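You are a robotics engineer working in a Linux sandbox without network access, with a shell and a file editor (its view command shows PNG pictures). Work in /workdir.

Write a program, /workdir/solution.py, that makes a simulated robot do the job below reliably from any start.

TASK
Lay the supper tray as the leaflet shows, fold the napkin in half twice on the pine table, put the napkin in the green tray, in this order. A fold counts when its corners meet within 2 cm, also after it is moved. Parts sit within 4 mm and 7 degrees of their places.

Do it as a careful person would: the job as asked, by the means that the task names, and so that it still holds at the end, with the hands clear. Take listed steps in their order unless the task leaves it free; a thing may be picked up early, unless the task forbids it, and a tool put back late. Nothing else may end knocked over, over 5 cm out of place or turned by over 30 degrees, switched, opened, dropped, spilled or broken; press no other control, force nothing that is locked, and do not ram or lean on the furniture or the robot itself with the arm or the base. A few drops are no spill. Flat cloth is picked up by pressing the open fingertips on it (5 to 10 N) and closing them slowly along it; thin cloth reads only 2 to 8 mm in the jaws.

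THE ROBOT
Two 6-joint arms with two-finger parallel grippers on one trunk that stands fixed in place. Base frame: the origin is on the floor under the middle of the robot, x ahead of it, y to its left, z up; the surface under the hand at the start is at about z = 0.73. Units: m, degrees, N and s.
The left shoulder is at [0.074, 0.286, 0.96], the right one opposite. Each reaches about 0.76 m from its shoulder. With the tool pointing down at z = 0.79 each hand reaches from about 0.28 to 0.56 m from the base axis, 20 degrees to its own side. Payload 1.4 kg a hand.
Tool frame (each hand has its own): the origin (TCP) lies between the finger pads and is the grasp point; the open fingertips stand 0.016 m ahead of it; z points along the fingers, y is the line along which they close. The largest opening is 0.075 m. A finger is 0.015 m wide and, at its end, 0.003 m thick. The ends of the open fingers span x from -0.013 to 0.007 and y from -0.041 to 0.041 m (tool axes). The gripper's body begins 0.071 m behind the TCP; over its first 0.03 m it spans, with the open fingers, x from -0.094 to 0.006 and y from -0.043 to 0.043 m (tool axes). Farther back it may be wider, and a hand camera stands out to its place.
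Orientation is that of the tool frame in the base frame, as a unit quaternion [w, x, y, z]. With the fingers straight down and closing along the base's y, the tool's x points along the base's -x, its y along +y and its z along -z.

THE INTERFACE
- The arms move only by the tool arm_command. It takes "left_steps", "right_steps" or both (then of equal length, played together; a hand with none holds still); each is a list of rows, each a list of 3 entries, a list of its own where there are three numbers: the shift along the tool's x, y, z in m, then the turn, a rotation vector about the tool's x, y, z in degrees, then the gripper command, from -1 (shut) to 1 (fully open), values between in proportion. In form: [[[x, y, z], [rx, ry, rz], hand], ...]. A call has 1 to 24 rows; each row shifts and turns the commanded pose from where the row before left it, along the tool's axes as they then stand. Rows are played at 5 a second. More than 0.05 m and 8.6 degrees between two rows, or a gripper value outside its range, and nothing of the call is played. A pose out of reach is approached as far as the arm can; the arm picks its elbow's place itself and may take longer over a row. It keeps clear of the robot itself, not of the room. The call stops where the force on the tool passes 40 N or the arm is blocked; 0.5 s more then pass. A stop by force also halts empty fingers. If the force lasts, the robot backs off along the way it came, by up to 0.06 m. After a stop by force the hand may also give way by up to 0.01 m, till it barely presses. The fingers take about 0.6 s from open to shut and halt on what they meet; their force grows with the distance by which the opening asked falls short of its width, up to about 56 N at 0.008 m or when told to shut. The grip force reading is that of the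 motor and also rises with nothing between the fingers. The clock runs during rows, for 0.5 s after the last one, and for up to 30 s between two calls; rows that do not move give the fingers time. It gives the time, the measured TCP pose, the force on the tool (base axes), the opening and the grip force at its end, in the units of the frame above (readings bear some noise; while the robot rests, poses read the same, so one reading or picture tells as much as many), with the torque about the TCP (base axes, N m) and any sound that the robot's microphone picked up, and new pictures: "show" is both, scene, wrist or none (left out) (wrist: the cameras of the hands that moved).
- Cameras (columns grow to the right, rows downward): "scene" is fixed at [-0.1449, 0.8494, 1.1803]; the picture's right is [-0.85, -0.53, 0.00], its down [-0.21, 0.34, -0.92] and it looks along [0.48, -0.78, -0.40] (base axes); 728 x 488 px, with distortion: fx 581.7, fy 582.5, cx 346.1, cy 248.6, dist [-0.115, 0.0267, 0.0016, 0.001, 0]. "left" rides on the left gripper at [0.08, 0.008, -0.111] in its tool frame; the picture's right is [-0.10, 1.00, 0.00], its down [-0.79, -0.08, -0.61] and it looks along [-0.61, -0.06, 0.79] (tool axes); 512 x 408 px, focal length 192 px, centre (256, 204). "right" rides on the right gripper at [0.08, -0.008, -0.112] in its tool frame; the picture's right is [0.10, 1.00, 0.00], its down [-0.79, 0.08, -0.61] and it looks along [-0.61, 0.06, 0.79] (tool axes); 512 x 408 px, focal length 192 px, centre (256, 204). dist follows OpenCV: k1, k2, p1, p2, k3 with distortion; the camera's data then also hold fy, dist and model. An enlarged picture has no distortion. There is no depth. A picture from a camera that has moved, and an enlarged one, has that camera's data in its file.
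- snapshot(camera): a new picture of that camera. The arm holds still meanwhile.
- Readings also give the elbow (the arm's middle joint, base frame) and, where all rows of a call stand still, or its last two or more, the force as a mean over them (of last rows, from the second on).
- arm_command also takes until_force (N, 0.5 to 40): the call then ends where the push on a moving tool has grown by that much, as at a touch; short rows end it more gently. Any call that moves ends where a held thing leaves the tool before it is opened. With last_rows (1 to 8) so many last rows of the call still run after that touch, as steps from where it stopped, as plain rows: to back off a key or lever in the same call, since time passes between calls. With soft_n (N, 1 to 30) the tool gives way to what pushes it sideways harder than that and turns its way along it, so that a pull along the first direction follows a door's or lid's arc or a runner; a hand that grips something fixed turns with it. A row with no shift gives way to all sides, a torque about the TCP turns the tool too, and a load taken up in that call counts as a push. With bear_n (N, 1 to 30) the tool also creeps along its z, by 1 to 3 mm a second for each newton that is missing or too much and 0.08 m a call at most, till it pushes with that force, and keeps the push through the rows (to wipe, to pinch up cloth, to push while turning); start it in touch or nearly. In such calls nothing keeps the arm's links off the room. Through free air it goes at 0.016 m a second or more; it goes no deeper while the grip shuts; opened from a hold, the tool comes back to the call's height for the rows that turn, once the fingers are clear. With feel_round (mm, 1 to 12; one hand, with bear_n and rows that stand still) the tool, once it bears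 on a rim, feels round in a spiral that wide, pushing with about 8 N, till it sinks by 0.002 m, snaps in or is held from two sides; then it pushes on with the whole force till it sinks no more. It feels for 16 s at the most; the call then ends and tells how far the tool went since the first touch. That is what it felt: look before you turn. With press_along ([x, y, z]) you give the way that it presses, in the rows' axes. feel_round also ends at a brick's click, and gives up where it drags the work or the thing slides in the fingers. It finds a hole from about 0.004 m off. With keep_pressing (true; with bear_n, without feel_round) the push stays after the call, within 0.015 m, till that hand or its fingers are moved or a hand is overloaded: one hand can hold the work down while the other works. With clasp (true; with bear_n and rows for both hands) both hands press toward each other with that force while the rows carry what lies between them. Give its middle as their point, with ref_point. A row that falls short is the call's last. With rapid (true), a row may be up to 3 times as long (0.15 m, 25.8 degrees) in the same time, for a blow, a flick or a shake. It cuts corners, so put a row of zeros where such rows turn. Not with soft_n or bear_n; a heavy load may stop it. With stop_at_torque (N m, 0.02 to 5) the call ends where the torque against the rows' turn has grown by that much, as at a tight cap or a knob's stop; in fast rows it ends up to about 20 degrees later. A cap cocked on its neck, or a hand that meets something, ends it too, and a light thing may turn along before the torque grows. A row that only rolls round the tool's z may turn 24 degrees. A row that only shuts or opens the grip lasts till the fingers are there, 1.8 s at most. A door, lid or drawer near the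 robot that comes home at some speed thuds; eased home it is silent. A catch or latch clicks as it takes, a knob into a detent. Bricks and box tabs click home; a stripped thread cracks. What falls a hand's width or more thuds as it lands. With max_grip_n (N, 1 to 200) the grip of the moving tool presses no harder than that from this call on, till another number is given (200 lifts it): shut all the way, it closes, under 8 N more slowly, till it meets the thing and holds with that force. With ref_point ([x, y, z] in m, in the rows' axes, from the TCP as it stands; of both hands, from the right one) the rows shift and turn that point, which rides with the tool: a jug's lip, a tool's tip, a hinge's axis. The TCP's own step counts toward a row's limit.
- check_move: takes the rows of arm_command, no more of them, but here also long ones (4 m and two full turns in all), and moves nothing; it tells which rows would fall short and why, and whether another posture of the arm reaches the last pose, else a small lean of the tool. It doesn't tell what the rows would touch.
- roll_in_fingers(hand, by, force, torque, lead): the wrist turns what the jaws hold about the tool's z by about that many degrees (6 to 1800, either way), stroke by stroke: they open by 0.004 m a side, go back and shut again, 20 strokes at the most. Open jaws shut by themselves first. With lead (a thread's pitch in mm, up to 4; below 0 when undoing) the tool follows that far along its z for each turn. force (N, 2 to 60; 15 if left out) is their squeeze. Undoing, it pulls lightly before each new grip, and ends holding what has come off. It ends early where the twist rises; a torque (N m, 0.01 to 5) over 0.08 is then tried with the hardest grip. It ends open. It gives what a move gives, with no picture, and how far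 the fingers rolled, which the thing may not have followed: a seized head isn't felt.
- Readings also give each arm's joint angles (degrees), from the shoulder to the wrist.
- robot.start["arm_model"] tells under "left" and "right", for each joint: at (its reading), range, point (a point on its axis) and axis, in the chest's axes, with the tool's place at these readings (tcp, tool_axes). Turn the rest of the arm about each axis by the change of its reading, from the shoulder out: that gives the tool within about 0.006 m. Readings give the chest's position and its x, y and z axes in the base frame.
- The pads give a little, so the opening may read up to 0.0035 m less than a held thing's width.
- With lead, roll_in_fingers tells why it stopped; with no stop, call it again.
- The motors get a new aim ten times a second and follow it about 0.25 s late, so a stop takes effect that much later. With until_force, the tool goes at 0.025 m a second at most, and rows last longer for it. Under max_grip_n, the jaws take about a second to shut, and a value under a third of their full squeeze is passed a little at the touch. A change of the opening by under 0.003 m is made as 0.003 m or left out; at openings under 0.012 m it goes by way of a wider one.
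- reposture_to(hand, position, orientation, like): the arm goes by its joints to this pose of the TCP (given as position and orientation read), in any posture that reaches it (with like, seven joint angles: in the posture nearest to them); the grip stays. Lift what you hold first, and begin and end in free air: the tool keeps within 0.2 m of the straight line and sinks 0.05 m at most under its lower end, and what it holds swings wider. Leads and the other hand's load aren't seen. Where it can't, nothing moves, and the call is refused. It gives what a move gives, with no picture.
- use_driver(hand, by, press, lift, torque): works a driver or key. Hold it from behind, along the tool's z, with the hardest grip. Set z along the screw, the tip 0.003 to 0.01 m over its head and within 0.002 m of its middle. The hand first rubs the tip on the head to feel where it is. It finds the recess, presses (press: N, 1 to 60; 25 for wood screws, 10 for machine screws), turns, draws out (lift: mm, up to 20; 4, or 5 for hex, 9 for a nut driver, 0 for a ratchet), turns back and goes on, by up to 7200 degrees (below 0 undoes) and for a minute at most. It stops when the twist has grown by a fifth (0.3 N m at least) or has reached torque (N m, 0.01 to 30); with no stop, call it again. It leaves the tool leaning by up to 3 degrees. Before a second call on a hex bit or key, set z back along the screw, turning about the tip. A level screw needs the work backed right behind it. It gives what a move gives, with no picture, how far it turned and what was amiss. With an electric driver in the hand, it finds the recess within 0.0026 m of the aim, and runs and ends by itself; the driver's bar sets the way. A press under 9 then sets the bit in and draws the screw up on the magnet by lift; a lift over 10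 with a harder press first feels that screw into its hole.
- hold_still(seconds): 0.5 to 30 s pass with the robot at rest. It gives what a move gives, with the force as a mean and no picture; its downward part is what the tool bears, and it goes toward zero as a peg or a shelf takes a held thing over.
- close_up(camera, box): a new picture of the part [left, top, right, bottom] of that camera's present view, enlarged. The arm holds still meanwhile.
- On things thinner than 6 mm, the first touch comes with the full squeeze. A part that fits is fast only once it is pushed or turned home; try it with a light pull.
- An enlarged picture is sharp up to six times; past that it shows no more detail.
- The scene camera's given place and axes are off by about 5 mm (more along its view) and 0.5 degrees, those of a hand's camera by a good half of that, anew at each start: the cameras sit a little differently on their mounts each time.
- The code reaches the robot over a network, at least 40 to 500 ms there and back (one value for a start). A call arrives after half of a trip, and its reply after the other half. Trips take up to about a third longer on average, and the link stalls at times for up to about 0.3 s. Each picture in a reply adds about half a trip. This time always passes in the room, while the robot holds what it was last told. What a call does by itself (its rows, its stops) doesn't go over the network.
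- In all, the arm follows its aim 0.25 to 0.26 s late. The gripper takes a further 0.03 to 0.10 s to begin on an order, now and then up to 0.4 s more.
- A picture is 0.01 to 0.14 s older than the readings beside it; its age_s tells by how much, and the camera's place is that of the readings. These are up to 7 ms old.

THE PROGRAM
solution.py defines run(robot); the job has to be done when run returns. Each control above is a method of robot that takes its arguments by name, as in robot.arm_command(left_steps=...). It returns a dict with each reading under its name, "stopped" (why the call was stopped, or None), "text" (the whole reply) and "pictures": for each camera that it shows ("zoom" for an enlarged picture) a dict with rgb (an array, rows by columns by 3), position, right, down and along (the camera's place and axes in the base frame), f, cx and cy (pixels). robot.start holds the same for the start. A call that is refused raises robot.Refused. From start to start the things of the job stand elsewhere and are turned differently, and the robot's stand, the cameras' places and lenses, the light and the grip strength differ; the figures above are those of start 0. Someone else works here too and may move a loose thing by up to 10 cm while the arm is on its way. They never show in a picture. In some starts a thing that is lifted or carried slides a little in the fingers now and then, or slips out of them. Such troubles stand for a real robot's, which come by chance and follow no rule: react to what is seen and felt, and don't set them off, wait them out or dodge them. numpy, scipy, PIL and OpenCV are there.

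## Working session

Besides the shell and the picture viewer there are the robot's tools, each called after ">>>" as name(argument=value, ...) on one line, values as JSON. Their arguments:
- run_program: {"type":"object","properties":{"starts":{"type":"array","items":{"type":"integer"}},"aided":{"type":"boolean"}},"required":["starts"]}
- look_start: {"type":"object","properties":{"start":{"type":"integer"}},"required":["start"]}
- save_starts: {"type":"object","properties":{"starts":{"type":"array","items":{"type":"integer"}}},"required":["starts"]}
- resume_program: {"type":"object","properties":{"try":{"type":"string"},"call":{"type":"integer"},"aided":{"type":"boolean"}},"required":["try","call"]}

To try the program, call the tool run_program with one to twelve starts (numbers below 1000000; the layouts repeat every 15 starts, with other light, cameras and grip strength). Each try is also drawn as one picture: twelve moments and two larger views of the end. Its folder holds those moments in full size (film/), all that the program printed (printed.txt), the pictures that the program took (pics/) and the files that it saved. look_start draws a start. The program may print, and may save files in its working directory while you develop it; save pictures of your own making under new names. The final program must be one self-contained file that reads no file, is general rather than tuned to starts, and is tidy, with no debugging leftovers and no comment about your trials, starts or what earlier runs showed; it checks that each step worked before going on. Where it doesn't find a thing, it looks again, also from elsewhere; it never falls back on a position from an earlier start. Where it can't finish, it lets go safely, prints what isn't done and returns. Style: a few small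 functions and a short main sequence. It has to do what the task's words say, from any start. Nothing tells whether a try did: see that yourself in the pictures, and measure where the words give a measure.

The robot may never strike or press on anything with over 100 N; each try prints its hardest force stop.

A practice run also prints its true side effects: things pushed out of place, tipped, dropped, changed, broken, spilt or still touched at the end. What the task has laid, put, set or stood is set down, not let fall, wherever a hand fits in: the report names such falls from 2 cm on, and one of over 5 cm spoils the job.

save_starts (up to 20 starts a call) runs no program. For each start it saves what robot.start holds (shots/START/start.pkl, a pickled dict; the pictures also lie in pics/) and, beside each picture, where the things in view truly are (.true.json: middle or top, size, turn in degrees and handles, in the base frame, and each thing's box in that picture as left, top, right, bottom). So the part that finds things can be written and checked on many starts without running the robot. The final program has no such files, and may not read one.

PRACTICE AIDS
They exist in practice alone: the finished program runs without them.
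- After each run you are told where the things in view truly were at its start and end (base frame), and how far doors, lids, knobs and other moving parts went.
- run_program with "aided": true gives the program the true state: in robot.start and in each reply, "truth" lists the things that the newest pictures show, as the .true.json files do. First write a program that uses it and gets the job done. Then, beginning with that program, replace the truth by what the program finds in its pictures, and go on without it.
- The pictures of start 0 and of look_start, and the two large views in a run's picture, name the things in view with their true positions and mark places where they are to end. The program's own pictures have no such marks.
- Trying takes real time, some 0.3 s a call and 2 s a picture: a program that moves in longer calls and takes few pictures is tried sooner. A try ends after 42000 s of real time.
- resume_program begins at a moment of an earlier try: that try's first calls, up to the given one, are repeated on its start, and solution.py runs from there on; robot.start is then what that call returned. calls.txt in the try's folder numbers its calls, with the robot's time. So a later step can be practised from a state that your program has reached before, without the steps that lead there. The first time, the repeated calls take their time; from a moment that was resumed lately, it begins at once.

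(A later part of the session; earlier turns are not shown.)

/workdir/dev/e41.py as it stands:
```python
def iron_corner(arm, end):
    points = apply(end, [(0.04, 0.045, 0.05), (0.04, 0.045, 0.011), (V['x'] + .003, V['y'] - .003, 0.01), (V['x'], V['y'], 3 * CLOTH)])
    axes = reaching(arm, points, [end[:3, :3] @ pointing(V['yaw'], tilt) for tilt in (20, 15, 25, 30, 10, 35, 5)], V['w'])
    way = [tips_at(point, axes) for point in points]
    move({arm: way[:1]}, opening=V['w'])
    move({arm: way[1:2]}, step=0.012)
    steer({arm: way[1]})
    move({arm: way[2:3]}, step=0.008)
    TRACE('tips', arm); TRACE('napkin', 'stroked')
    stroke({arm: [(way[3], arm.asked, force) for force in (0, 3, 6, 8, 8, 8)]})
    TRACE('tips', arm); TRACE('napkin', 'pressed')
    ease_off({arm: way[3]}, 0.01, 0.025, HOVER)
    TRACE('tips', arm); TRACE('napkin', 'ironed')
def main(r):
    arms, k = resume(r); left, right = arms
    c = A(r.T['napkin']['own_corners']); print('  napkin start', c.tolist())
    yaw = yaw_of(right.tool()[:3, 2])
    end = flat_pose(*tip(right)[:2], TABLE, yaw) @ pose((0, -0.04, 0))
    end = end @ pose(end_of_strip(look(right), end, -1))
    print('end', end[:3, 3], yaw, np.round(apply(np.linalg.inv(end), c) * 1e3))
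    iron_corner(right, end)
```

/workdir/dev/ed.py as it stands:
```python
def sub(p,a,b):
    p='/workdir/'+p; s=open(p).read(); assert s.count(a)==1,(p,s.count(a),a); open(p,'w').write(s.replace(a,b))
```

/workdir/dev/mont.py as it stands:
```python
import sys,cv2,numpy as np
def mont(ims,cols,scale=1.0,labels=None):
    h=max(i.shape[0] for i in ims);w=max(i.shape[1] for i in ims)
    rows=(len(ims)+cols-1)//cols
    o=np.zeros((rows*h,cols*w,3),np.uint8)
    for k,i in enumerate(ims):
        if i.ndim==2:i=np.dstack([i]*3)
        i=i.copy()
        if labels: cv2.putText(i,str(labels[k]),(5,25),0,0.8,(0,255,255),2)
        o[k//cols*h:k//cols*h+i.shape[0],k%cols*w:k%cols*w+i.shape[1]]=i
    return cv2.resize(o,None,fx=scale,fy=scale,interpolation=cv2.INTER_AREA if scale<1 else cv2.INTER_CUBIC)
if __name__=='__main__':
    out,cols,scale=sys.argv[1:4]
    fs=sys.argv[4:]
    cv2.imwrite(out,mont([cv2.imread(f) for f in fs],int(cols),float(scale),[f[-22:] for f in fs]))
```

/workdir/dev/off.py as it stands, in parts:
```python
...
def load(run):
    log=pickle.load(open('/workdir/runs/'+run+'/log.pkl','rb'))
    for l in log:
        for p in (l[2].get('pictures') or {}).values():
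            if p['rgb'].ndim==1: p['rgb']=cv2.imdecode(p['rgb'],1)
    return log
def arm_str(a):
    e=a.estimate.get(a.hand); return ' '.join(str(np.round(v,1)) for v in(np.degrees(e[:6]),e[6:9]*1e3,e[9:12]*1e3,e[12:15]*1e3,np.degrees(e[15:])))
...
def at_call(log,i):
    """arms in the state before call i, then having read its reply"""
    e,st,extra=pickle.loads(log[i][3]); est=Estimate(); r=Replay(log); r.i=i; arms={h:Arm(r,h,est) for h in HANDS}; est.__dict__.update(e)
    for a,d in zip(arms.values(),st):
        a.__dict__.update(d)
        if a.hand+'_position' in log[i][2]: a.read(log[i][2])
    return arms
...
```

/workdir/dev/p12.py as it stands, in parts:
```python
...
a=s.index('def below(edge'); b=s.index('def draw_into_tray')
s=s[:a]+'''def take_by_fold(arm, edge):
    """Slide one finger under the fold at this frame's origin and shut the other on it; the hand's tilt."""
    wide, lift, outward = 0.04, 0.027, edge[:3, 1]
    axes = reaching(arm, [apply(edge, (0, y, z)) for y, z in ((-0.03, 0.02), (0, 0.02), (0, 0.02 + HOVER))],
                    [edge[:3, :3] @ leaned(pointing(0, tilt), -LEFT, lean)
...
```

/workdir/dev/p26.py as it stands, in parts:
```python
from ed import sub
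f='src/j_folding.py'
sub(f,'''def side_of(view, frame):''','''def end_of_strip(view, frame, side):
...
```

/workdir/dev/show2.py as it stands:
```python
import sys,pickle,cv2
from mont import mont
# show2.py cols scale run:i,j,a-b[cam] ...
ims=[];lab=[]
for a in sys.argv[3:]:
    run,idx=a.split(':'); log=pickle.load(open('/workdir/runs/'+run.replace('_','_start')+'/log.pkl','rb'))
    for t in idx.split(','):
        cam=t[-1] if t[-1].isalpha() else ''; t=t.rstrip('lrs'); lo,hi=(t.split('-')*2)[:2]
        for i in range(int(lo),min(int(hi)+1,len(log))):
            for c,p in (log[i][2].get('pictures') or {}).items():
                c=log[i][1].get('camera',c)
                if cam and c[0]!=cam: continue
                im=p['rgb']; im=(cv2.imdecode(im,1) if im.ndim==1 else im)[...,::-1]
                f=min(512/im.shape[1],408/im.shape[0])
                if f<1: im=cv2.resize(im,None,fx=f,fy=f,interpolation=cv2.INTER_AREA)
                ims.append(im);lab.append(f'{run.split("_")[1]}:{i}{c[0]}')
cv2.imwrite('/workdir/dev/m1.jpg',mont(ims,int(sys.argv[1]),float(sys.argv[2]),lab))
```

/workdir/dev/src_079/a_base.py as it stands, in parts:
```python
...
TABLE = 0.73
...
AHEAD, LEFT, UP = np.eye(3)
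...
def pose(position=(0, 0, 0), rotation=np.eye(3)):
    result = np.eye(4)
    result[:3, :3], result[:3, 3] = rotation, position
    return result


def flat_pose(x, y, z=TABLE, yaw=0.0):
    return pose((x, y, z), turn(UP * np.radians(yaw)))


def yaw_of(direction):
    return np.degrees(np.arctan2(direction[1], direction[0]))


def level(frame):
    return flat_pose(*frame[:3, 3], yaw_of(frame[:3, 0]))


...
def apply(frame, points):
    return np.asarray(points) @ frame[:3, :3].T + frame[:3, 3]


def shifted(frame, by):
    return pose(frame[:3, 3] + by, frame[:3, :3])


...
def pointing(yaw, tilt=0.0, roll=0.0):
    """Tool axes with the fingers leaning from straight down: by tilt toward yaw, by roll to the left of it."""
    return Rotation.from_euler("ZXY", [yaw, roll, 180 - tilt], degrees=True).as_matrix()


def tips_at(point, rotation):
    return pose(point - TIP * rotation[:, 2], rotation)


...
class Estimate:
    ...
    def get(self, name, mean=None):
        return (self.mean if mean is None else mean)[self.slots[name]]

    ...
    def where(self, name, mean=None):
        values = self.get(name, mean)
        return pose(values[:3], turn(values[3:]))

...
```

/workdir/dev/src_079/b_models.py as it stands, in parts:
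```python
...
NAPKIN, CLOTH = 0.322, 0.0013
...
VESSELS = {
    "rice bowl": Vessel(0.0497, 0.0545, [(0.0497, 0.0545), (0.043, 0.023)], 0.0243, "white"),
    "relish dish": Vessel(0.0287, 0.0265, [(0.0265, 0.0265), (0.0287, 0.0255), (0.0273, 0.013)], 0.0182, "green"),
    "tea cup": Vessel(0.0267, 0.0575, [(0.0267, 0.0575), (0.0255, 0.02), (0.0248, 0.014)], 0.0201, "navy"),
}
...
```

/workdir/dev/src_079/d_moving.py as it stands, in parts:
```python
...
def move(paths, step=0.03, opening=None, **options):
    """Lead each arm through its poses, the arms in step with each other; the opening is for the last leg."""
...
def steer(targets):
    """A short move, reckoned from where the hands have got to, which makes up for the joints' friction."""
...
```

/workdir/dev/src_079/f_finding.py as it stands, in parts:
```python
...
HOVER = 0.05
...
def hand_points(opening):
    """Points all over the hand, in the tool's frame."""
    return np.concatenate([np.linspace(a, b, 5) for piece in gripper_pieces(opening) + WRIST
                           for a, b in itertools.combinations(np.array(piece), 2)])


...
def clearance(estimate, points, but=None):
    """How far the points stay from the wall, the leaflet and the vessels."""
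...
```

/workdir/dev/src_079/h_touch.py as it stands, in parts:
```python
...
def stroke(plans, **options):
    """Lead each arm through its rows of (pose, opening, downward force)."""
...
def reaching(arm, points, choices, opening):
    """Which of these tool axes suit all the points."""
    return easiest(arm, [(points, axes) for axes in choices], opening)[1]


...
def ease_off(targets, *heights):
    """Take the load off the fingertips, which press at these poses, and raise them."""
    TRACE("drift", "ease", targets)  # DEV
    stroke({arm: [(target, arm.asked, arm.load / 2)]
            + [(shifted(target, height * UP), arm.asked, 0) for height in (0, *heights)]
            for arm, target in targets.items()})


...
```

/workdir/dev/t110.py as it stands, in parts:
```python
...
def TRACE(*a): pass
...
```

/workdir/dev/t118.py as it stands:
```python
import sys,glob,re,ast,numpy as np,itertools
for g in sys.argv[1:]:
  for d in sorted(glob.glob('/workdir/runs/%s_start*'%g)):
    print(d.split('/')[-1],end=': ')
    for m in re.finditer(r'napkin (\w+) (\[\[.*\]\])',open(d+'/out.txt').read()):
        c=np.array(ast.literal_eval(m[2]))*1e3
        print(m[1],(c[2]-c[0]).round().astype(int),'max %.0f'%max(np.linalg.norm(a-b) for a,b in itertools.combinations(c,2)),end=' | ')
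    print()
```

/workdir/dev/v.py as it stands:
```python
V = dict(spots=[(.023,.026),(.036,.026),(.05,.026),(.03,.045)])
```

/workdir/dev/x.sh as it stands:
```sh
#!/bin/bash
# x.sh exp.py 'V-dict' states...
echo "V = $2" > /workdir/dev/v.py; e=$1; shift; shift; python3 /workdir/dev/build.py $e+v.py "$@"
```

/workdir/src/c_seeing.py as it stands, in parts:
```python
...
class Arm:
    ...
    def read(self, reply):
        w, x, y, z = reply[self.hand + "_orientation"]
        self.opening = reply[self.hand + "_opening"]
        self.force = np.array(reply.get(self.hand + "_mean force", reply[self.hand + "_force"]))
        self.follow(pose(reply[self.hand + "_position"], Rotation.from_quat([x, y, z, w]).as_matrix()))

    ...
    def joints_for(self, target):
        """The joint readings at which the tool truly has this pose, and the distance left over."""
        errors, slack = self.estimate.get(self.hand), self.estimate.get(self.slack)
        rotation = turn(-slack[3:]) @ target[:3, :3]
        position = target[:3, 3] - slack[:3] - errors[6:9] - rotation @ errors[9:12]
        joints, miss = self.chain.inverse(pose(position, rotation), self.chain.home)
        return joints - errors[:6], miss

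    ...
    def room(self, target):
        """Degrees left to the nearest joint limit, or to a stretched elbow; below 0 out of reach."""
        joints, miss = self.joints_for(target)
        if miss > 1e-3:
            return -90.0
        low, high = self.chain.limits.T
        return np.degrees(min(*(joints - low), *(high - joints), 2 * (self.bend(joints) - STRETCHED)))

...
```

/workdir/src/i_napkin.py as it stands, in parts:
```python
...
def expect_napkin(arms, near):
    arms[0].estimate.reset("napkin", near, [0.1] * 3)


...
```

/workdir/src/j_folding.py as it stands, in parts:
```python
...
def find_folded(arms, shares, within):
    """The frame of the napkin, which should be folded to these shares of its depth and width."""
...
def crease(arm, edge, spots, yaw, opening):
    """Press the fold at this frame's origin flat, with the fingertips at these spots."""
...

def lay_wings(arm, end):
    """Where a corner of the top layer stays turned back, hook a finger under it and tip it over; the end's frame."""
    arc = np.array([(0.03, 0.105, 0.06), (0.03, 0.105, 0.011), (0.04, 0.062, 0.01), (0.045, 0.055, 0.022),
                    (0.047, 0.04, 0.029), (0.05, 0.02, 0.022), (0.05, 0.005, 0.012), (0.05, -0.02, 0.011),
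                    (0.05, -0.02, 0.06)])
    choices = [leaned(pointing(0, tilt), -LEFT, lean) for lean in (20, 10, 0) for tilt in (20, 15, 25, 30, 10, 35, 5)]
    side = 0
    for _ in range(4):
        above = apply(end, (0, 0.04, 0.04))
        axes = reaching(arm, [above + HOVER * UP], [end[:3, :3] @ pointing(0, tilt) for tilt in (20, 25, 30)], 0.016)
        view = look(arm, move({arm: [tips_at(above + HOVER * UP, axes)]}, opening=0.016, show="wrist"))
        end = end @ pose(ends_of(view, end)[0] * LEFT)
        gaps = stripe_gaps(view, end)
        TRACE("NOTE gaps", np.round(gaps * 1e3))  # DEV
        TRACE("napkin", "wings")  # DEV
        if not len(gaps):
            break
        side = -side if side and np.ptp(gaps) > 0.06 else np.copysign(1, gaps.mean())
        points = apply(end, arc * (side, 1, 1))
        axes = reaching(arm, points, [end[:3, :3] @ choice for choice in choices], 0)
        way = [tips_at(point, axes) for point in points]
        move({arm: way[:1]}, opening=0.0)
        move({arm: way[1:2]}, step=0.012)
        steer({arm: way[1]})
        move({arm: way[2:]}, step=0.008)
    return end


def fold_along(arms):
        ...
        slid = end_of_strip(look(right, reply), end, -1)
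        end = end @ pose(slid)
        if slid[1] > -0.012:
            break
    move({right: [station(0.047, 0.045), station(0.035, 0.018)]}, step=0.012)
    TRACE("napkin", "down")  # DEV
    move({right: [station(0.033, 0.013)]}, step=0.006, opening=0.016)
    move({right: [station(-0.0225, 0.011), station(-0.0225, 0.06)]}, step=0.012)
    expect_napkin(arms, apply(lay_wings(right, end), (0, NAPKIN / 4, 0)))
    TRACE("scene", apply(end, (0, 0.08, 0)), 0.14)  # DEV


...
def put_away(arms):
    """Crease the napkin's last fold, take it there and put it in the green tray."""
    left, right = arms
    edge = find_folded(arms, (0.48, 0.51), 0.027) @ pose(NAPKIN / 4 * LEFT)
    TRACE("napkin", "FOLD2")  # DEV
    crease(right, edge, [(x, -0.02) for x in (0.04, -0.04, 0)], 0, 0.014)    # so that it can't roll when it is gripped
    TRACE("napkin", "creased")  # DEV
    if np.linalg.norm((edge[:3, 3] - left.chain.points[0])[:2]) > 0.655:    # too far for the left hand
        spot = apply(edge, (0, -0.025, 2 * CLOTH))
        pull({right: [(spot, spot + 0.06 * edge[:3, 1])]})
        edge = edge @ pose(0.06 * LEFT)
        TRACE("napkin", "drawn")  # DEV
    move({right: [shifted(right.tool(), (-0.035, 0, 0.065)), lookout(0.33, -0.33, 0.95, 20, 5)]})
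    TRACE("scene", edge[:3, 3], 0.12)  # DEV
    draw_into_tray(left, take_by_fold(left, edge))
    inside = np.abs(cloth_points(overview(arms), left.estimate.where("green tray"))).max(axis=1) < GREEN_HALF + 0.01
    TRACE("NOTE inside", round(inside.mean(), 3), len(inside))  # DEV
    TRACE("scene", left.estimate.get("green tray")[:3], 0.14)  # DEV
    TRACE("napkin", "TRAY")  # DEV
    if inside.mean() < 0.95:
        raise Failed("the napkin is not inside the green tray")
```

View /workdir/dev/m1.jpg

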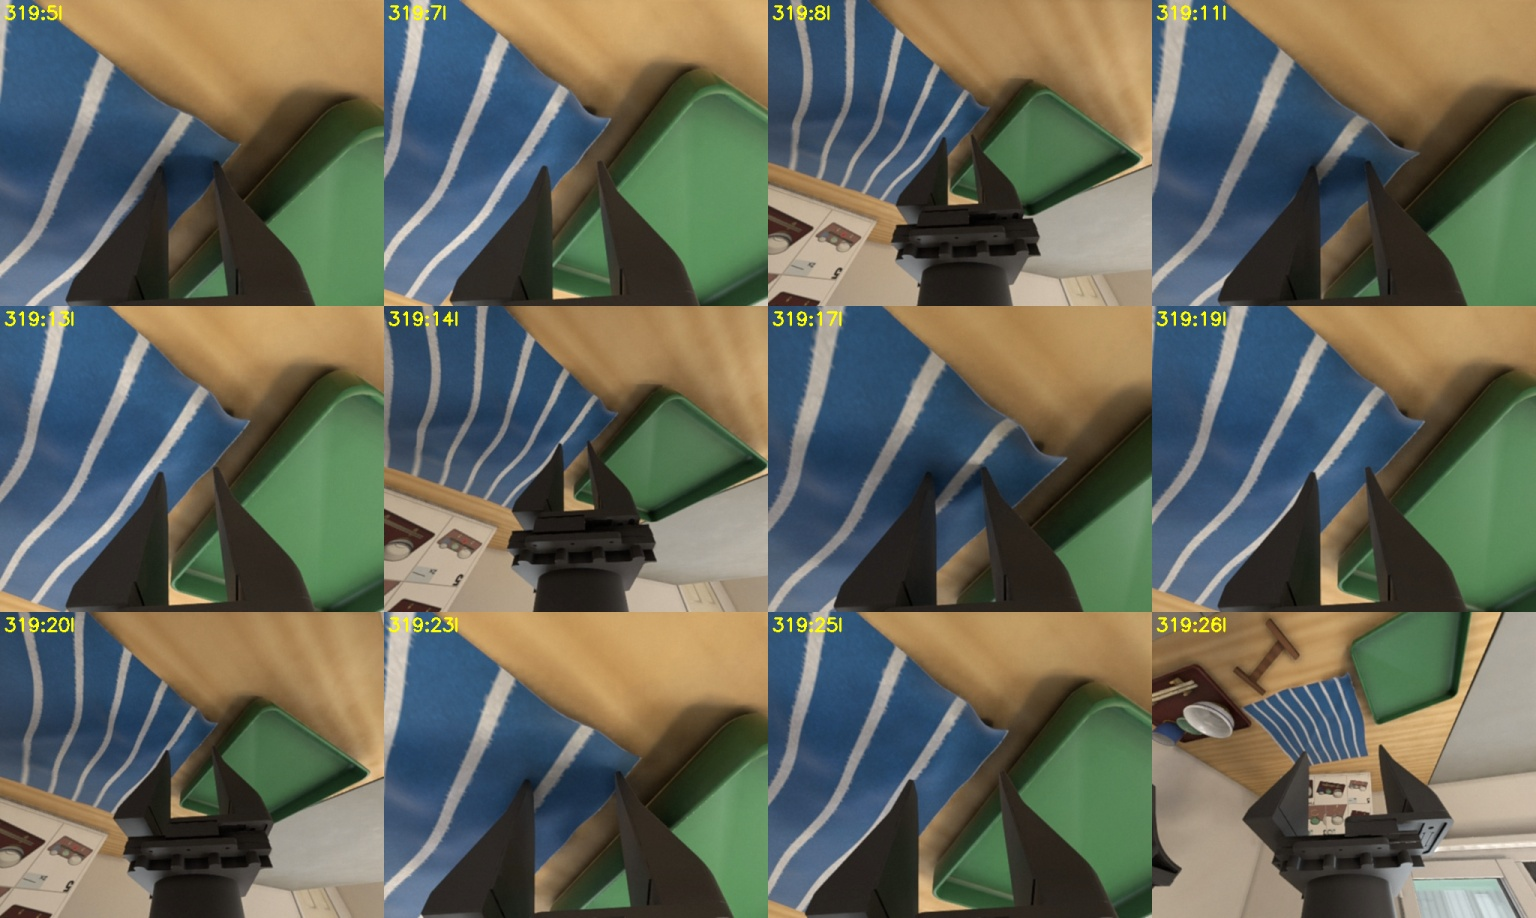

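```bash
cd /workdir/dev; python3 - <<'E'
s=open('e41.py').read()
s=s.replace("(0.04, 0.045, 0.05), (0.04, 0.045, 0.011)","(0.035, 0.055, 0.05), (0.035, 0.055, 0.011)")
s+='''    edge = find_folded(arms, (0.48, 0.51), 0.027) @ pose(NAPKIN / 4 * LEFT)
    crease(right, edge, [(x, -0.02) for x in (0.04, -0.04, 0)], 0, 0.014)
    TRACE('tips', right); TRACE('napkin', 'creased')
'''
open('e41.py','w').write(s)
E
./x.sh e41.py "dict(x=.063,y=.022,yaw=0,w=.028)" 079_309:313 079_319:343 079_334:342
```

```text
2007 lines
```

>>> resume_program(try="079_start309", call=313, aided=true)

```text
start 309: the program ran to its end; ended at 461 s after 25 calls; force stops 0; side effects: none; picture: runs/084_start309/film.png
truly, at the start (base frame, m): rice bowl middle [0.616, -0.17, 0.757], turned 131.0 degrees; relish dish middle [0.693, -0.307, 0.743], turned 80.0 degrees; tea cup middle [0.561, -0.358, 0.759], turned -165.0 degrees; long chopstick middle [0.319, 0.01, 0.747], turned 93.0 degrees; long chopstick middle [0.357, 0.012, 0.747], turned 93.0 degrees; napkin middle [0.54, 0.046, 0.732], its own corners [[0.688, -0.137, 0.731], [0.719, 0.184, 0.731], [0.404, 0.191, 0.768], [0.368, -0.093, 0.734]], 100% lying open; pine table top [0.648, -0.01, 0.73], turned 90.0 degrees; basket top [0.452, 0.296, 0.735], turned -90.0 degrees; supper tray middle [0.383, -0.285, 0.742], turned -90.0 degrees; chopstick stand middle [0.338, 0.011, 0.736], turned -87.0 degrees; green tray middle [0.452, 0.296, 0.745], turned -90.0 degrees
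truly, at the end (base frame, m): rice bowl middle [0.404, -0.208, 0.762], turned 136.0 degrees; relish dish middle [0.413, -0.303, 0.748], turned 171.0 degrees; tea cup middle [0.412, -0.379, 0.764], turned -165.0 degrees; long chopstick middle [0.32, -0.284, 0.753], turned 90.0 degrees; long chopstick middle [0.332, -0.283, 0.753], turned 90.0 degrees; napkin middle [0.583, -0.224, 0.734], its own corners [[0.672, -0.294, 0.731], [0.668, -0.295, 0.733], [0.662, -0.283, 0.745], [0.665, -0.288, 0.731]], 28% lying open; pine table top [0.648, -0.01, 0.73], turned 90.0 degrees; basket top [0.452, 0.294, 0.735], turned -90.0 degrees; supper tray middle [0.383, -0.285, 0.742], turned -90.0 degrees; chopstick stand middle [0.338, 0.011, 0.736], turned -87.0 degrees; supper tray leaflet middle [0.89, -0.057, 0.863], turned -94.0 degrees; green tray middle [0.452, 0.294, 0.745], turned -90.0 degrees
```

>>> resume_program(try="079_start319", call=343, aided=true)

```text
start 319: the program ran to its end; ended at 505 s after 25 calls; force stops 0; side effects: none; picture: runs/085_start319/film.png
truly, at the start (base frame, m): rice bowl middle [0.593, -0.245, 0.757], turned -170.0 degrees; relish dish middle [0.555, -0.375, 0.743], turned 107.0 degrees; tea cup middle [0.656, -0.368, 0.759], turned 129.0 degrees; long chopstick middle [0.318, -0.061, 0.747], turned 112.0 degrees; long chopstick middle [0.354, -0.047, 0.747], turned 112.0 degrees; napkin middle [0.572, -0.002, 0.731], its own corners [[0.726, -0.18, 0.731], [0.748, 0.142, 0.731], [0.426, 0.169, 0.735], [0.405, -0.153, 0.731]], 100% lying open; pine table top [0.648, -0.06, 0.73], turned 90.0 degrees; basket top [0.424, 0.273, 0.735], turned -80.0 degrees; supper tray middle [0.383, -0.335,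 0.742], turned -90.0 degrees; chopstick stand middle [0.336, -0.054, 0.736], turned -68.0 degrees; green tray middle [0.424, 0.273, 0.745], turned -80.0 degrees
truly, at the end (base frame, m): rice bowl middle [0.406, -0.258, 0.762], turned -167.0 degrees; relish dish middle [0.414, -0.354, 0.748], turned 107.0 degrees; tea cup middle [0.413, -0.429, 0.764], turned 134.0 degrees; long chopstick middle [0.324, -0.336, 0.753], turned 90.0 degrees; long chopstick middle [0.331, -0.336, 0.753], turned 90.0 degrees; napkin middle [0.575, -0.211, 0.734], its own corners [[0.671, -0.274, 0.732], [0.67, -0.271, 0.734], [0.659, -0.258, 0.744], [0.659, -0.27, 0.731]], 27% lying open; pine table top [0.648, -0.06, 0.73], turned 90.0 degrees; basket top [0.429, 0.252, 0.735], turned -79.0 degrees; chopstick stand middle [0.336, -0.054, 0.736], turned -68.0 degrees; supper tray middle [0.383, -0.335, 0.742], turned -90.0 degrees; supper tray leaflet middle [0.882, -0.099, 0.863], turned -101.0 degrees; green tray middle [0.429, 0.252, 0.745], turned -79.0 degrees
```

```bash
cd /workdir/dev; python3 t118.py 084 085; python3 show2.py 3 0.7 084_309:6,8,10 085_319:6,8,10
```

```text
084_start309: start [-13  12  21] max 27 | stroked [-6  7  6] max 13 | pressed [-6  7  4] max 12 | ironed [-8  7 13] max 17 | seen [-8  7 13] max 17 | creased [-10  11  14] max 20 | 
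085_start319: start [-14  13  18] max 26 | stroked [-11   9   6] max 15 | pressed [-11   9   4] max 15 | ironed [-13  11  12] max 21 | seen [-13  11  12] max 21 | creased [-12  16  12] max 23 | 
```

View /workdir/dev/m1.jpg

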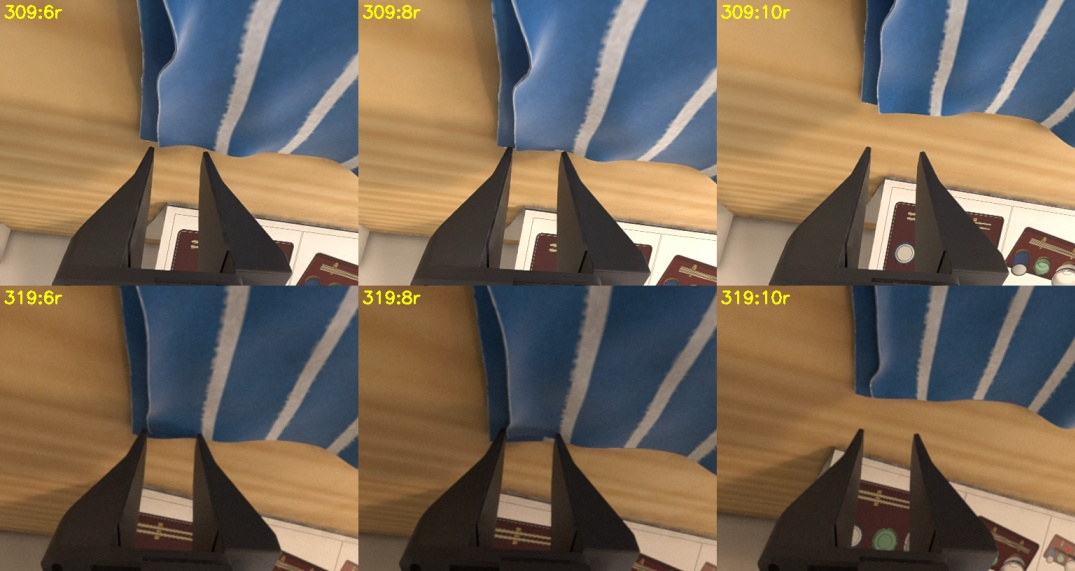

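```bash
cd /workdir/dev; python3 - <<'E'
from ed import sub
sub('src/j_folding.py','''    side = 0
    for _ in range(4):''','''    side = 0
    for _ in range(4):''')
sub('src/j_folding.py','''        way = [tips_at(point, axes) for point in points]
        move({arm: way[:1]}, opening=0.0)
        move({arm: way[1:2]}, step=0.012)
        steer({arm: way[1]})
        move({arm: way[2:]}, step=0.008)
    return end
''','''        skim(arm, [tips_at(point, axes) for point in points], 0.0)
    return end


def press_corner(arm, end):
    """Stroke the outermost corner out and press it down, as it may have been bent."""
    points = apply(end, [(0.035, 0.055, 0.05), (0.035, 0.055, 0.011), (0.063, 0.022, 0.01)])
    axes = reaching(arm, points, [end[:3, :3] @ pointing(0, tilt) for tilt in (20, 15, 25, 30, 10, 35, 5)], 0.028)
    skim(arm, [tips_at(point, axes) for point in points], 0.028)
    target = tips_at(points[-1] - 0.007 * UP, axes)
    stroke({arm: [(target, arm.asked, force) for force in (0, 3, 6, 8, 8)]})
    ease_off({arm: target}, 0.01, 0.025, HOVER)
''')
sub('src/j_folding.py','''def lay_wings(arm, end):''','''def skim(arm, way, opening):
    """Go down from the first of these poses to the second, and on through the others close above the cloth."""
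    move({arm: way[:1]}, opening=opening)
    move({arm: way[1:2]}, step=0.012)
    steer({arm: way[1]})
    move({arm: way[2:]}, step=0.008)


def lay_wings(arm, end):''')
sub('src/j_folding.py','''    expect_napkin(arms, apply(lay_wings(right, end), (0, NAPKIN / 4, 0)))
''','''    end = lay_wings(right, end)
    press_corner(right, end)
    expect_napkin(arms, apply(end, (0, NAPKIN / 4, 0)))
''')
E
sed -n 1,60p ../src/b_models.py; grep -n "cup" ../runs/079_start290/out.txt | cut -c1-170 | head -24
```

```text
# ---------------------------------------------------------------- what things look like

class Edge(namedtuple("Edge", "rows outward colour top_only")):
    """The outermost of some rows of points, one under the other; its colour falls off outward.

    With top_only it counts only where the topmost row is outermost.
    """

    def seen_from(self, camera):
        rays = self.rows - camera[:3, 3]
        outermost = np.arctan2(np.sum(rays * self.outward, axis=2), -rays[..., 2]).argmax(axis=0)
        points = self.rows[outermost, np.arange(len(outermost))]
        return points, np.cross(UP, self.outward), ~(self.top_only & (outermost > 0))


class Silhouette(namedtuple("Silhouette", "body cover colour")):
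    """The outline of a convex body, where another one does not cover it."""

    def seen_from(self, camera):
        def flat(points):
            local = apply(np.linalg.inv(camera), points)
            return np.float32(1000 * local[:, :2] / local[:, 2:])

        corners = self.body[cv2.convexHull(flat(self.body), clockwise=True, returnPoints=False).ravel()]
        points = np.concatenate([np.linspace(a, b, 1 + int(np.linalg.norm(b - a) / 0.004), endpoint=False)
                                 for a, b in zip(corners, np.roll(corners, -1, axis=0))])
        ways, cover = np.roll(points, -1, axis=0) - points, cv2.convexHull(flat(self.cover))
        shown = [cv2.pointPolygonTest(cover, point.tolist(), True) < -5 for point in flat(points + ways / 2)]
        return points + ways / 2, unit(ways), np.array(shown)


PINE_WARMTH, PINE_TINT, PINE_LIGHT = 0.39, 0.04, 115
CONTRAST = {
    "red": lambda r, g, b: r - 1.6 * g + 0.45 * b,
    "gold": lambda r, g, b: g - 0.6 * b,
    "green": lambda r, g, b: (1.5 * g - r - 0.5 * b) * 70 / (g + 60),
    "celadon": lambda r, g, b: 1.6 * g - r,
    "navy": lambda r, g, b: b - r,
    "white": lambda r, g, b: np.minimum(r, b),
}


def lathed(profile):
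    return np.concatenate([circle(radius) + z * UP for radius, z in profile])


def round_edge(profile, colour, top_only=False, centre=(0, 0), sense=1):
    return Edge(lathed(profile).reshape(len(profile), -1, 3) + (*centre, 0), sense * circle(1.0), colour, top_only)


def straight_edges(corners, heights, colour, trim, top_only=False):
    """The sides of an anticlockwise polygon, without its corners."""
    corners, edges = np.pad(corners, ((0, 0), (0, 1))), []
    for a, b in zip(corners, np.roll(corners, -1, axis=0)):
        along, count = unit(b - a), max(6, int(np.linalg.norm(b - a) / 0.008))
        rows = np.array([np.linspace(a + trim * along, b - trim * along, count) + z * UP for z in heights])
        edges.append(Edge(rows, np.tile(np.cross(along, UP), (count, 1)), colour, top_only))
    return edges


56:   spot tea cup 0.31 0.1 [ 0.646 -0.422]
60:   spot tea cup 0.76 0.14 [ 0.696 -0.398]
62:   fit r tea cup 74 74 74 0.09 arm [ 0.2 -0.2 -0.8] [ 0.1  0.1 -0. ] at [ 0.6923 -0.3966  0.7301] [-0.1 -0.2 -0. ]
175:   off tea cup [277.5 -20.6  -5. ] 0.1
177:   plan tea cup 2.46 tilt 45 spins -30 -45
182:   fit r tea cup 75 18 13 0.46 arm [ 0.  -0.1  0.1] [-0. -0. -0.] at [ 0.6902 -0.3904  0.73  ] [0. 0. 0.]
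183:   fit r tea cup 75 18 12 0.55 arm [ 0.  -0.1  0.3] [-0. -0. -0.] at [ 0.6908 -0.3905  0.73  ] [0. 0. 0.]
184:Trying the tea cup again: the tea cup is no longer there
189:   spot tea cup 0.42 0.2 [ 0.77  -0.408]
191:   fit r tea cup 71 71 70 0.17 arm [ 0.   0.  -0.4] [0.  0.1 0. ] at [ 0.7729 -0.4102  0.7301] [ 0.1 -0.1  0. ]
192:   off tea cup [356.8 -34.4  -5. ] 0.1
194:Trying the tea cup again: the tea cup can't be reached
198:   spot tea cup 0.44 0.19 [ 0.77 -0.41]
200:   fit r tea cup 73 73 73 0.17 arm [-0.  -0.  -0.1] [-0.  0. -0.] at [ 0.7736 -0.4109  0.73  ] [ 0.1 -0.  -0. ]
201:   off tea cup [357.5 -35.1  -5. ] 0.1
203:Trying the tea cup again: the tea cup can't be reached
207:   spot tea cup 0.45 0.2 [ 0.77 -0.41]
209:   fit r tea cup 73 73 73 0.17 arm [-0.  -0.  -0.1] [-0.  0.  0.] at [ 0.7736 -0.4109  0.73  ] [ 0.1 -0.1  0. ]
210:   off tea cup [357.5 -35.1  -5. ] 0.1
212:Trying the tea cup again: the tea cup can't be reached
216:   spot tea cup 0.49 0.19 [ 0.77 -0.41]
218:   fit r tea cup 73 73 72 0.17 arm [-0.   0.  -0.1] [-0.  0.  0.] at [ 0.7734 -0.4114  0.73  ] [ 0.1 -0.1 -0. ]
219:   off tea cup [357.3 -35.6  -5. ] 0.1
221:Trying the tea cup again: the tea cup can't be reached
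```

```bash
cd /workdir/dev; sed -n 60,143p ../src/b_models.py; cat > t119.py <<'E'
from off import *
VERB[0]=False
import re
t=open('/workdir/runs/079_start290/out.txt').read()
i=int(re.findall(r'^#(\d+)',t[:t.index("can't be reached")],re.M)[-1]); log=load('079_start290'); arms=at_call(log,i); a=arms['right']; e=a.estimate
print(arm_str(a), e.get('tea cup')[:3], e.get('leaflet')[:3], e.get('wall'))
cup=level(e.where('tea cup')); v=VESSELS['tea cup']; yaw=yaw_of(cup[:3,3]-a.chain.points[0])
for tilt in (45,50,55,60,65,70,75,80):
    out=[]
    for back,up in ((0,0),(.012,.005)):
        T=cup@flat_pose(0,0,0,yaw)@pose((-0.002-back,0,0.7*v.height+.006+up),pointing(0,tilt)); H=apply(T,hand_points(.075))
        j,m=a.joints_for(T)
        out.append('room %5.1f hover %5.1f elbow %4.0f low %3.0f clear %3.0f'%(a.room(T),a.room(shifted(T,HOVER*UP)),np.degrees(j[2]),(H[:,2].min()-TABLE)*1e3,clearance(e,H,'tea cup')*1e3))
    print(tilt,' | '.join(out))
E
python3 t119.py; python3 moved.py 2>/dev/null | tail -40
```

```text
def rectangle(x, y):
    return np.array([(x, y), (-x, y), (-x, -y), (x, -y)])


TRAY_HALF, TRAY_FLOOR, REST_TOP = (0.085, 0.1375), 0.005, 0.0195
GREEN_HALF, GREEN_FLOOR, GREEN_RIM = 0.105, 0.005, 0.030
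STICK_HALF, STICK_THICK, STAND_TOP = 0.106, 0.007, 0.0135
NAPKIN, CLOTH = 0.322, 0.0013

# What stands in the hands' way: half its ground plan, its height, and how much it leans back.
Box = namedtuple("Box", "half height slope")
BOXES = {
    "tray": Box(TRAY_HALF, 0.012, 0),
    "green tray": Box((GREEN_HALF, GREEN_HALF), GREEN_RIM, 0),
    "stand": Box((0.032, 0.095), 0.02, 0),
    "leaflet": Box((0.09, 0.21), 0.27, 0.7),
}

# The rim's radius and height, the same for points down the wall, and the radius of the foot.
Vessel = namedtuple("Vessel", "radius height wall foot colour")
VESSELS = {
    "rice bowl": Vessel(0.0497, 0.0545, [(0.0497, 0.0545), (0.043, 0.023)], 0.0243, "white"),
    "relish dish": Vessel(0.0287, 0.0265, [(0.0265, 0.0265), (0.0287, 0.0255), (0.0273, 0.013)], 0.0182, "green"),
    "tea cup": Vessel(0.0267, 0.0575, [(0.0267, 0.0575), (0.0255, 0.02), (0.0248, 0.014)], 0.0201, "navy"),
}
FOOT, RING = 0.006, 0.0043    # the height of the feet, and how far outside them the tray's gold rings run
STICKS = ("first chopstick", "second chopstick")

# The leaflet's steps, as places in the tray's frame: x away from the diner, y to the diner's left.
PLACES = {
    "rice bowl": (0.0225, 0.078, TRAY_FLOOR),
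    "relish dish": (0.030, -0.018, TRAY_FLOOR),
    "tea cup": (0.030, -0.094, TRAY_FLOOR),
    "first chopstick": (-0.0615, 0, REST_TOP + STICK_THICK / 2),
    "second chopstick": (-0.05, 0, REST_TOP + STICK_THICK / 2),
}
# The jaws' opening before a thing is taken, while it is held, and to let it go.
OPENINGS = {"rice bowl": (0.03, 0.005, 0.02), "relish dish": (WIDE, 0.057, 0.068),
            "tea cup": (WIDE, 0.053, 0.066), **dict.fromkeys(STICKS, (0.018, 0.006, 0.0095))}

STICK_PLAN = rectangle(0.003, STICK_HALF) * [(0.8, 1), (0.8, 1), (1.17, 1), (1.17, 1)]
# A chopstick's outline, and that of its top alone for when its sides are in the shade. The third edge is the thick end.
STICK_OUTLINES = [straight_edges(STICK_PLAN, heights, "white", 0.001) for heights in ((0.003, -0.003), (0.003,))]
BODIES = {**{name: lathed([*v.wall, (v.foot, 0)]) for name, v in VESSELS.items()},
          **dict.fromkeys(STICKS, np.concatenate([side.rows[0] for side in STICK_OUTLINES[0]]))}
EDGES = {
    # The vessels are known by their rims alone, as their glossy walls mirror what they stand on.
    "rice bowl": [round_edge([VESSELS["rice bowl"][:2]], "white")],
    "relish dish": [round_edge([VESSELS["relish dish"][:2]], "celadon")],
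    "tea cup": [round_edge([(0.0267, 0.0575), (0.0255, 0.013)], "navy", True),
                round_edge([(0.0235, 0.0575)], "navy", sense=-1)],
    "tray": straight_edges(rectangle(*TRAY_HALF), (0.013, 0.004), "red", 0.016)
    + [round_edge([(v.foot + RING + sense * 0.002, z) for z in (0.010, TRAY_FLOOR)], "gold", True, PLACES[name][:2], sense)
       for name, v in VESSELS.items() for sense in (1, -1)],
    "green tray": straight_edges(rectangle(GREEN_HALF, GREEN_HALF), (GREEN_RIM, 0), "green", 0.02, True),
}


def held_edges(name):
    """A vessel in the hand shows from the side, so all of its outline is used."""
    vessel = VESSELS[name]
    body, foot = (lathed([*part, (vessel.foot, FOOT)]) for part in (vessel.wall, [(vessel.foot, 0)]))
    return [Silhouette(body, foot, vessel.colour), Silhouette(foot, body, vessel.colour), *EDGES[name][1:]]


# Convex pieces of the gripper in the tool's frame; a finger's y counts from its inner face.
FINGER = [
    [(0.006, 0, TIP), (0.006, 0.003, TIP), (-0.009, 0, TIP), (-0.009, 0.003, TIP),
     (0.006, 0, -0.056), (0.006, 0.022, -0.056), (-0.05, 0, -0.056), (-0.05, 0.022, -0.056)],
    [(-0.009, 0, TIP), (-0.094, 0, -0.05), (-0.094, 0.008, -0.056), (0, 0, -0.056), (0, 0.02, -0.056)],
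]
PALM = list(itertools.product((-0.09, 0.006), (-0.05, 0.05), (-0.056, -0.1)))
WRIST = [list(itertools.product((0.0, 0.1), (-0.025, 0.025), (-0.1, -0.135))),
         list(itertools.product((-0.09, 0.0), (-0.045, 0.045), (-0.1, -0.2)))]
FINGER_END = np.array([(0.005, 0.0077, -0.012), (0.006, 0.0027, 0.015), (0.006, 0.0002, TIP),
                       (-0.008, 0.0002, TIP), (-0.02, 0.0002, 0.004)])


def gripper_pieces(opening):
    return [(np.array(piece) + [0, opening / 2, 0]) * [1, side, 1]
            for piece in FINGER for side in (1, -1)] + [np.array(PALM)]


[ 0.3  0.2 -0.1  0.   1.2 -4.8] [3.1 7.2 0.1] [ 0.  -0.4 -1.8] [ 1.2  0.1 -0. ] [ 0.1 -0.2 -0.1] [ 0.7729 -0.4102  0.7301] [ 0.8957 -0.1776  0.73  ] [-0.4811]
45 room -90.0 hover -90.0 elbow   45 low  31 clear  13 | room -90.0 hover -90.0 elbow   17 low  36 clear  15
50 room -90.0 hover -90.0 elbow   17 low  31 clear  14 | room -90.0 hover -90.0 elbow   17 low  36 clear  16
55 room -90.0 hover -90.0 elbow   45 low  22 clear  15 | room -20.0 hover -90.0 elbow   20 low  27 clear  17
60 room  -5.4 hover  -4.7 elbow   25 low  10 clear  16 | room  30.2 hover  29.5 elbow   41 low  15 clear  18
65 room  29.5 hover  32.9 elbow   41 low  -2 clear  17 | room  41.8 hover  48.1 elbow   51 low   3 clear  19
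70 room  38.2 hover  45.3 elbow   49 low -13 clear  18 | room  42.7 hover  49.6 elbow   57 low  -8 clear  20
75 room  38.3 hover  45.9 elbow   54 low -24 clear  19 | room  42.3 hover  49.7 elbow   61 low -19 clear  20
80 room  37.2 hover  45.3 elbow   57 low -35 clear  19 | room  41.0 hover  48.9 elbow   64 low -30 clear  21
```

```bash
cd /workdir; wc -l src/*.py; ls runs 2>/dev/null | tail -5; ls
```

```text
  190 src/a_base.py
  143 src/b_models.py
  300 src/c_seeing.py
   98 src/d_moving.py
  107 src/e_survey.py
  189 src/f_finding.py
  166 src/g_laying.py
  112 src/h_touch.py
  162 src/i_napkin.py
  376 src/j_folding.py
   66 src/k_main.py
 1909 total
081_start309
082_start319
083_start319
084_start309
085_start319
dev
pics
runs
shots
solution.py
src
start0
```

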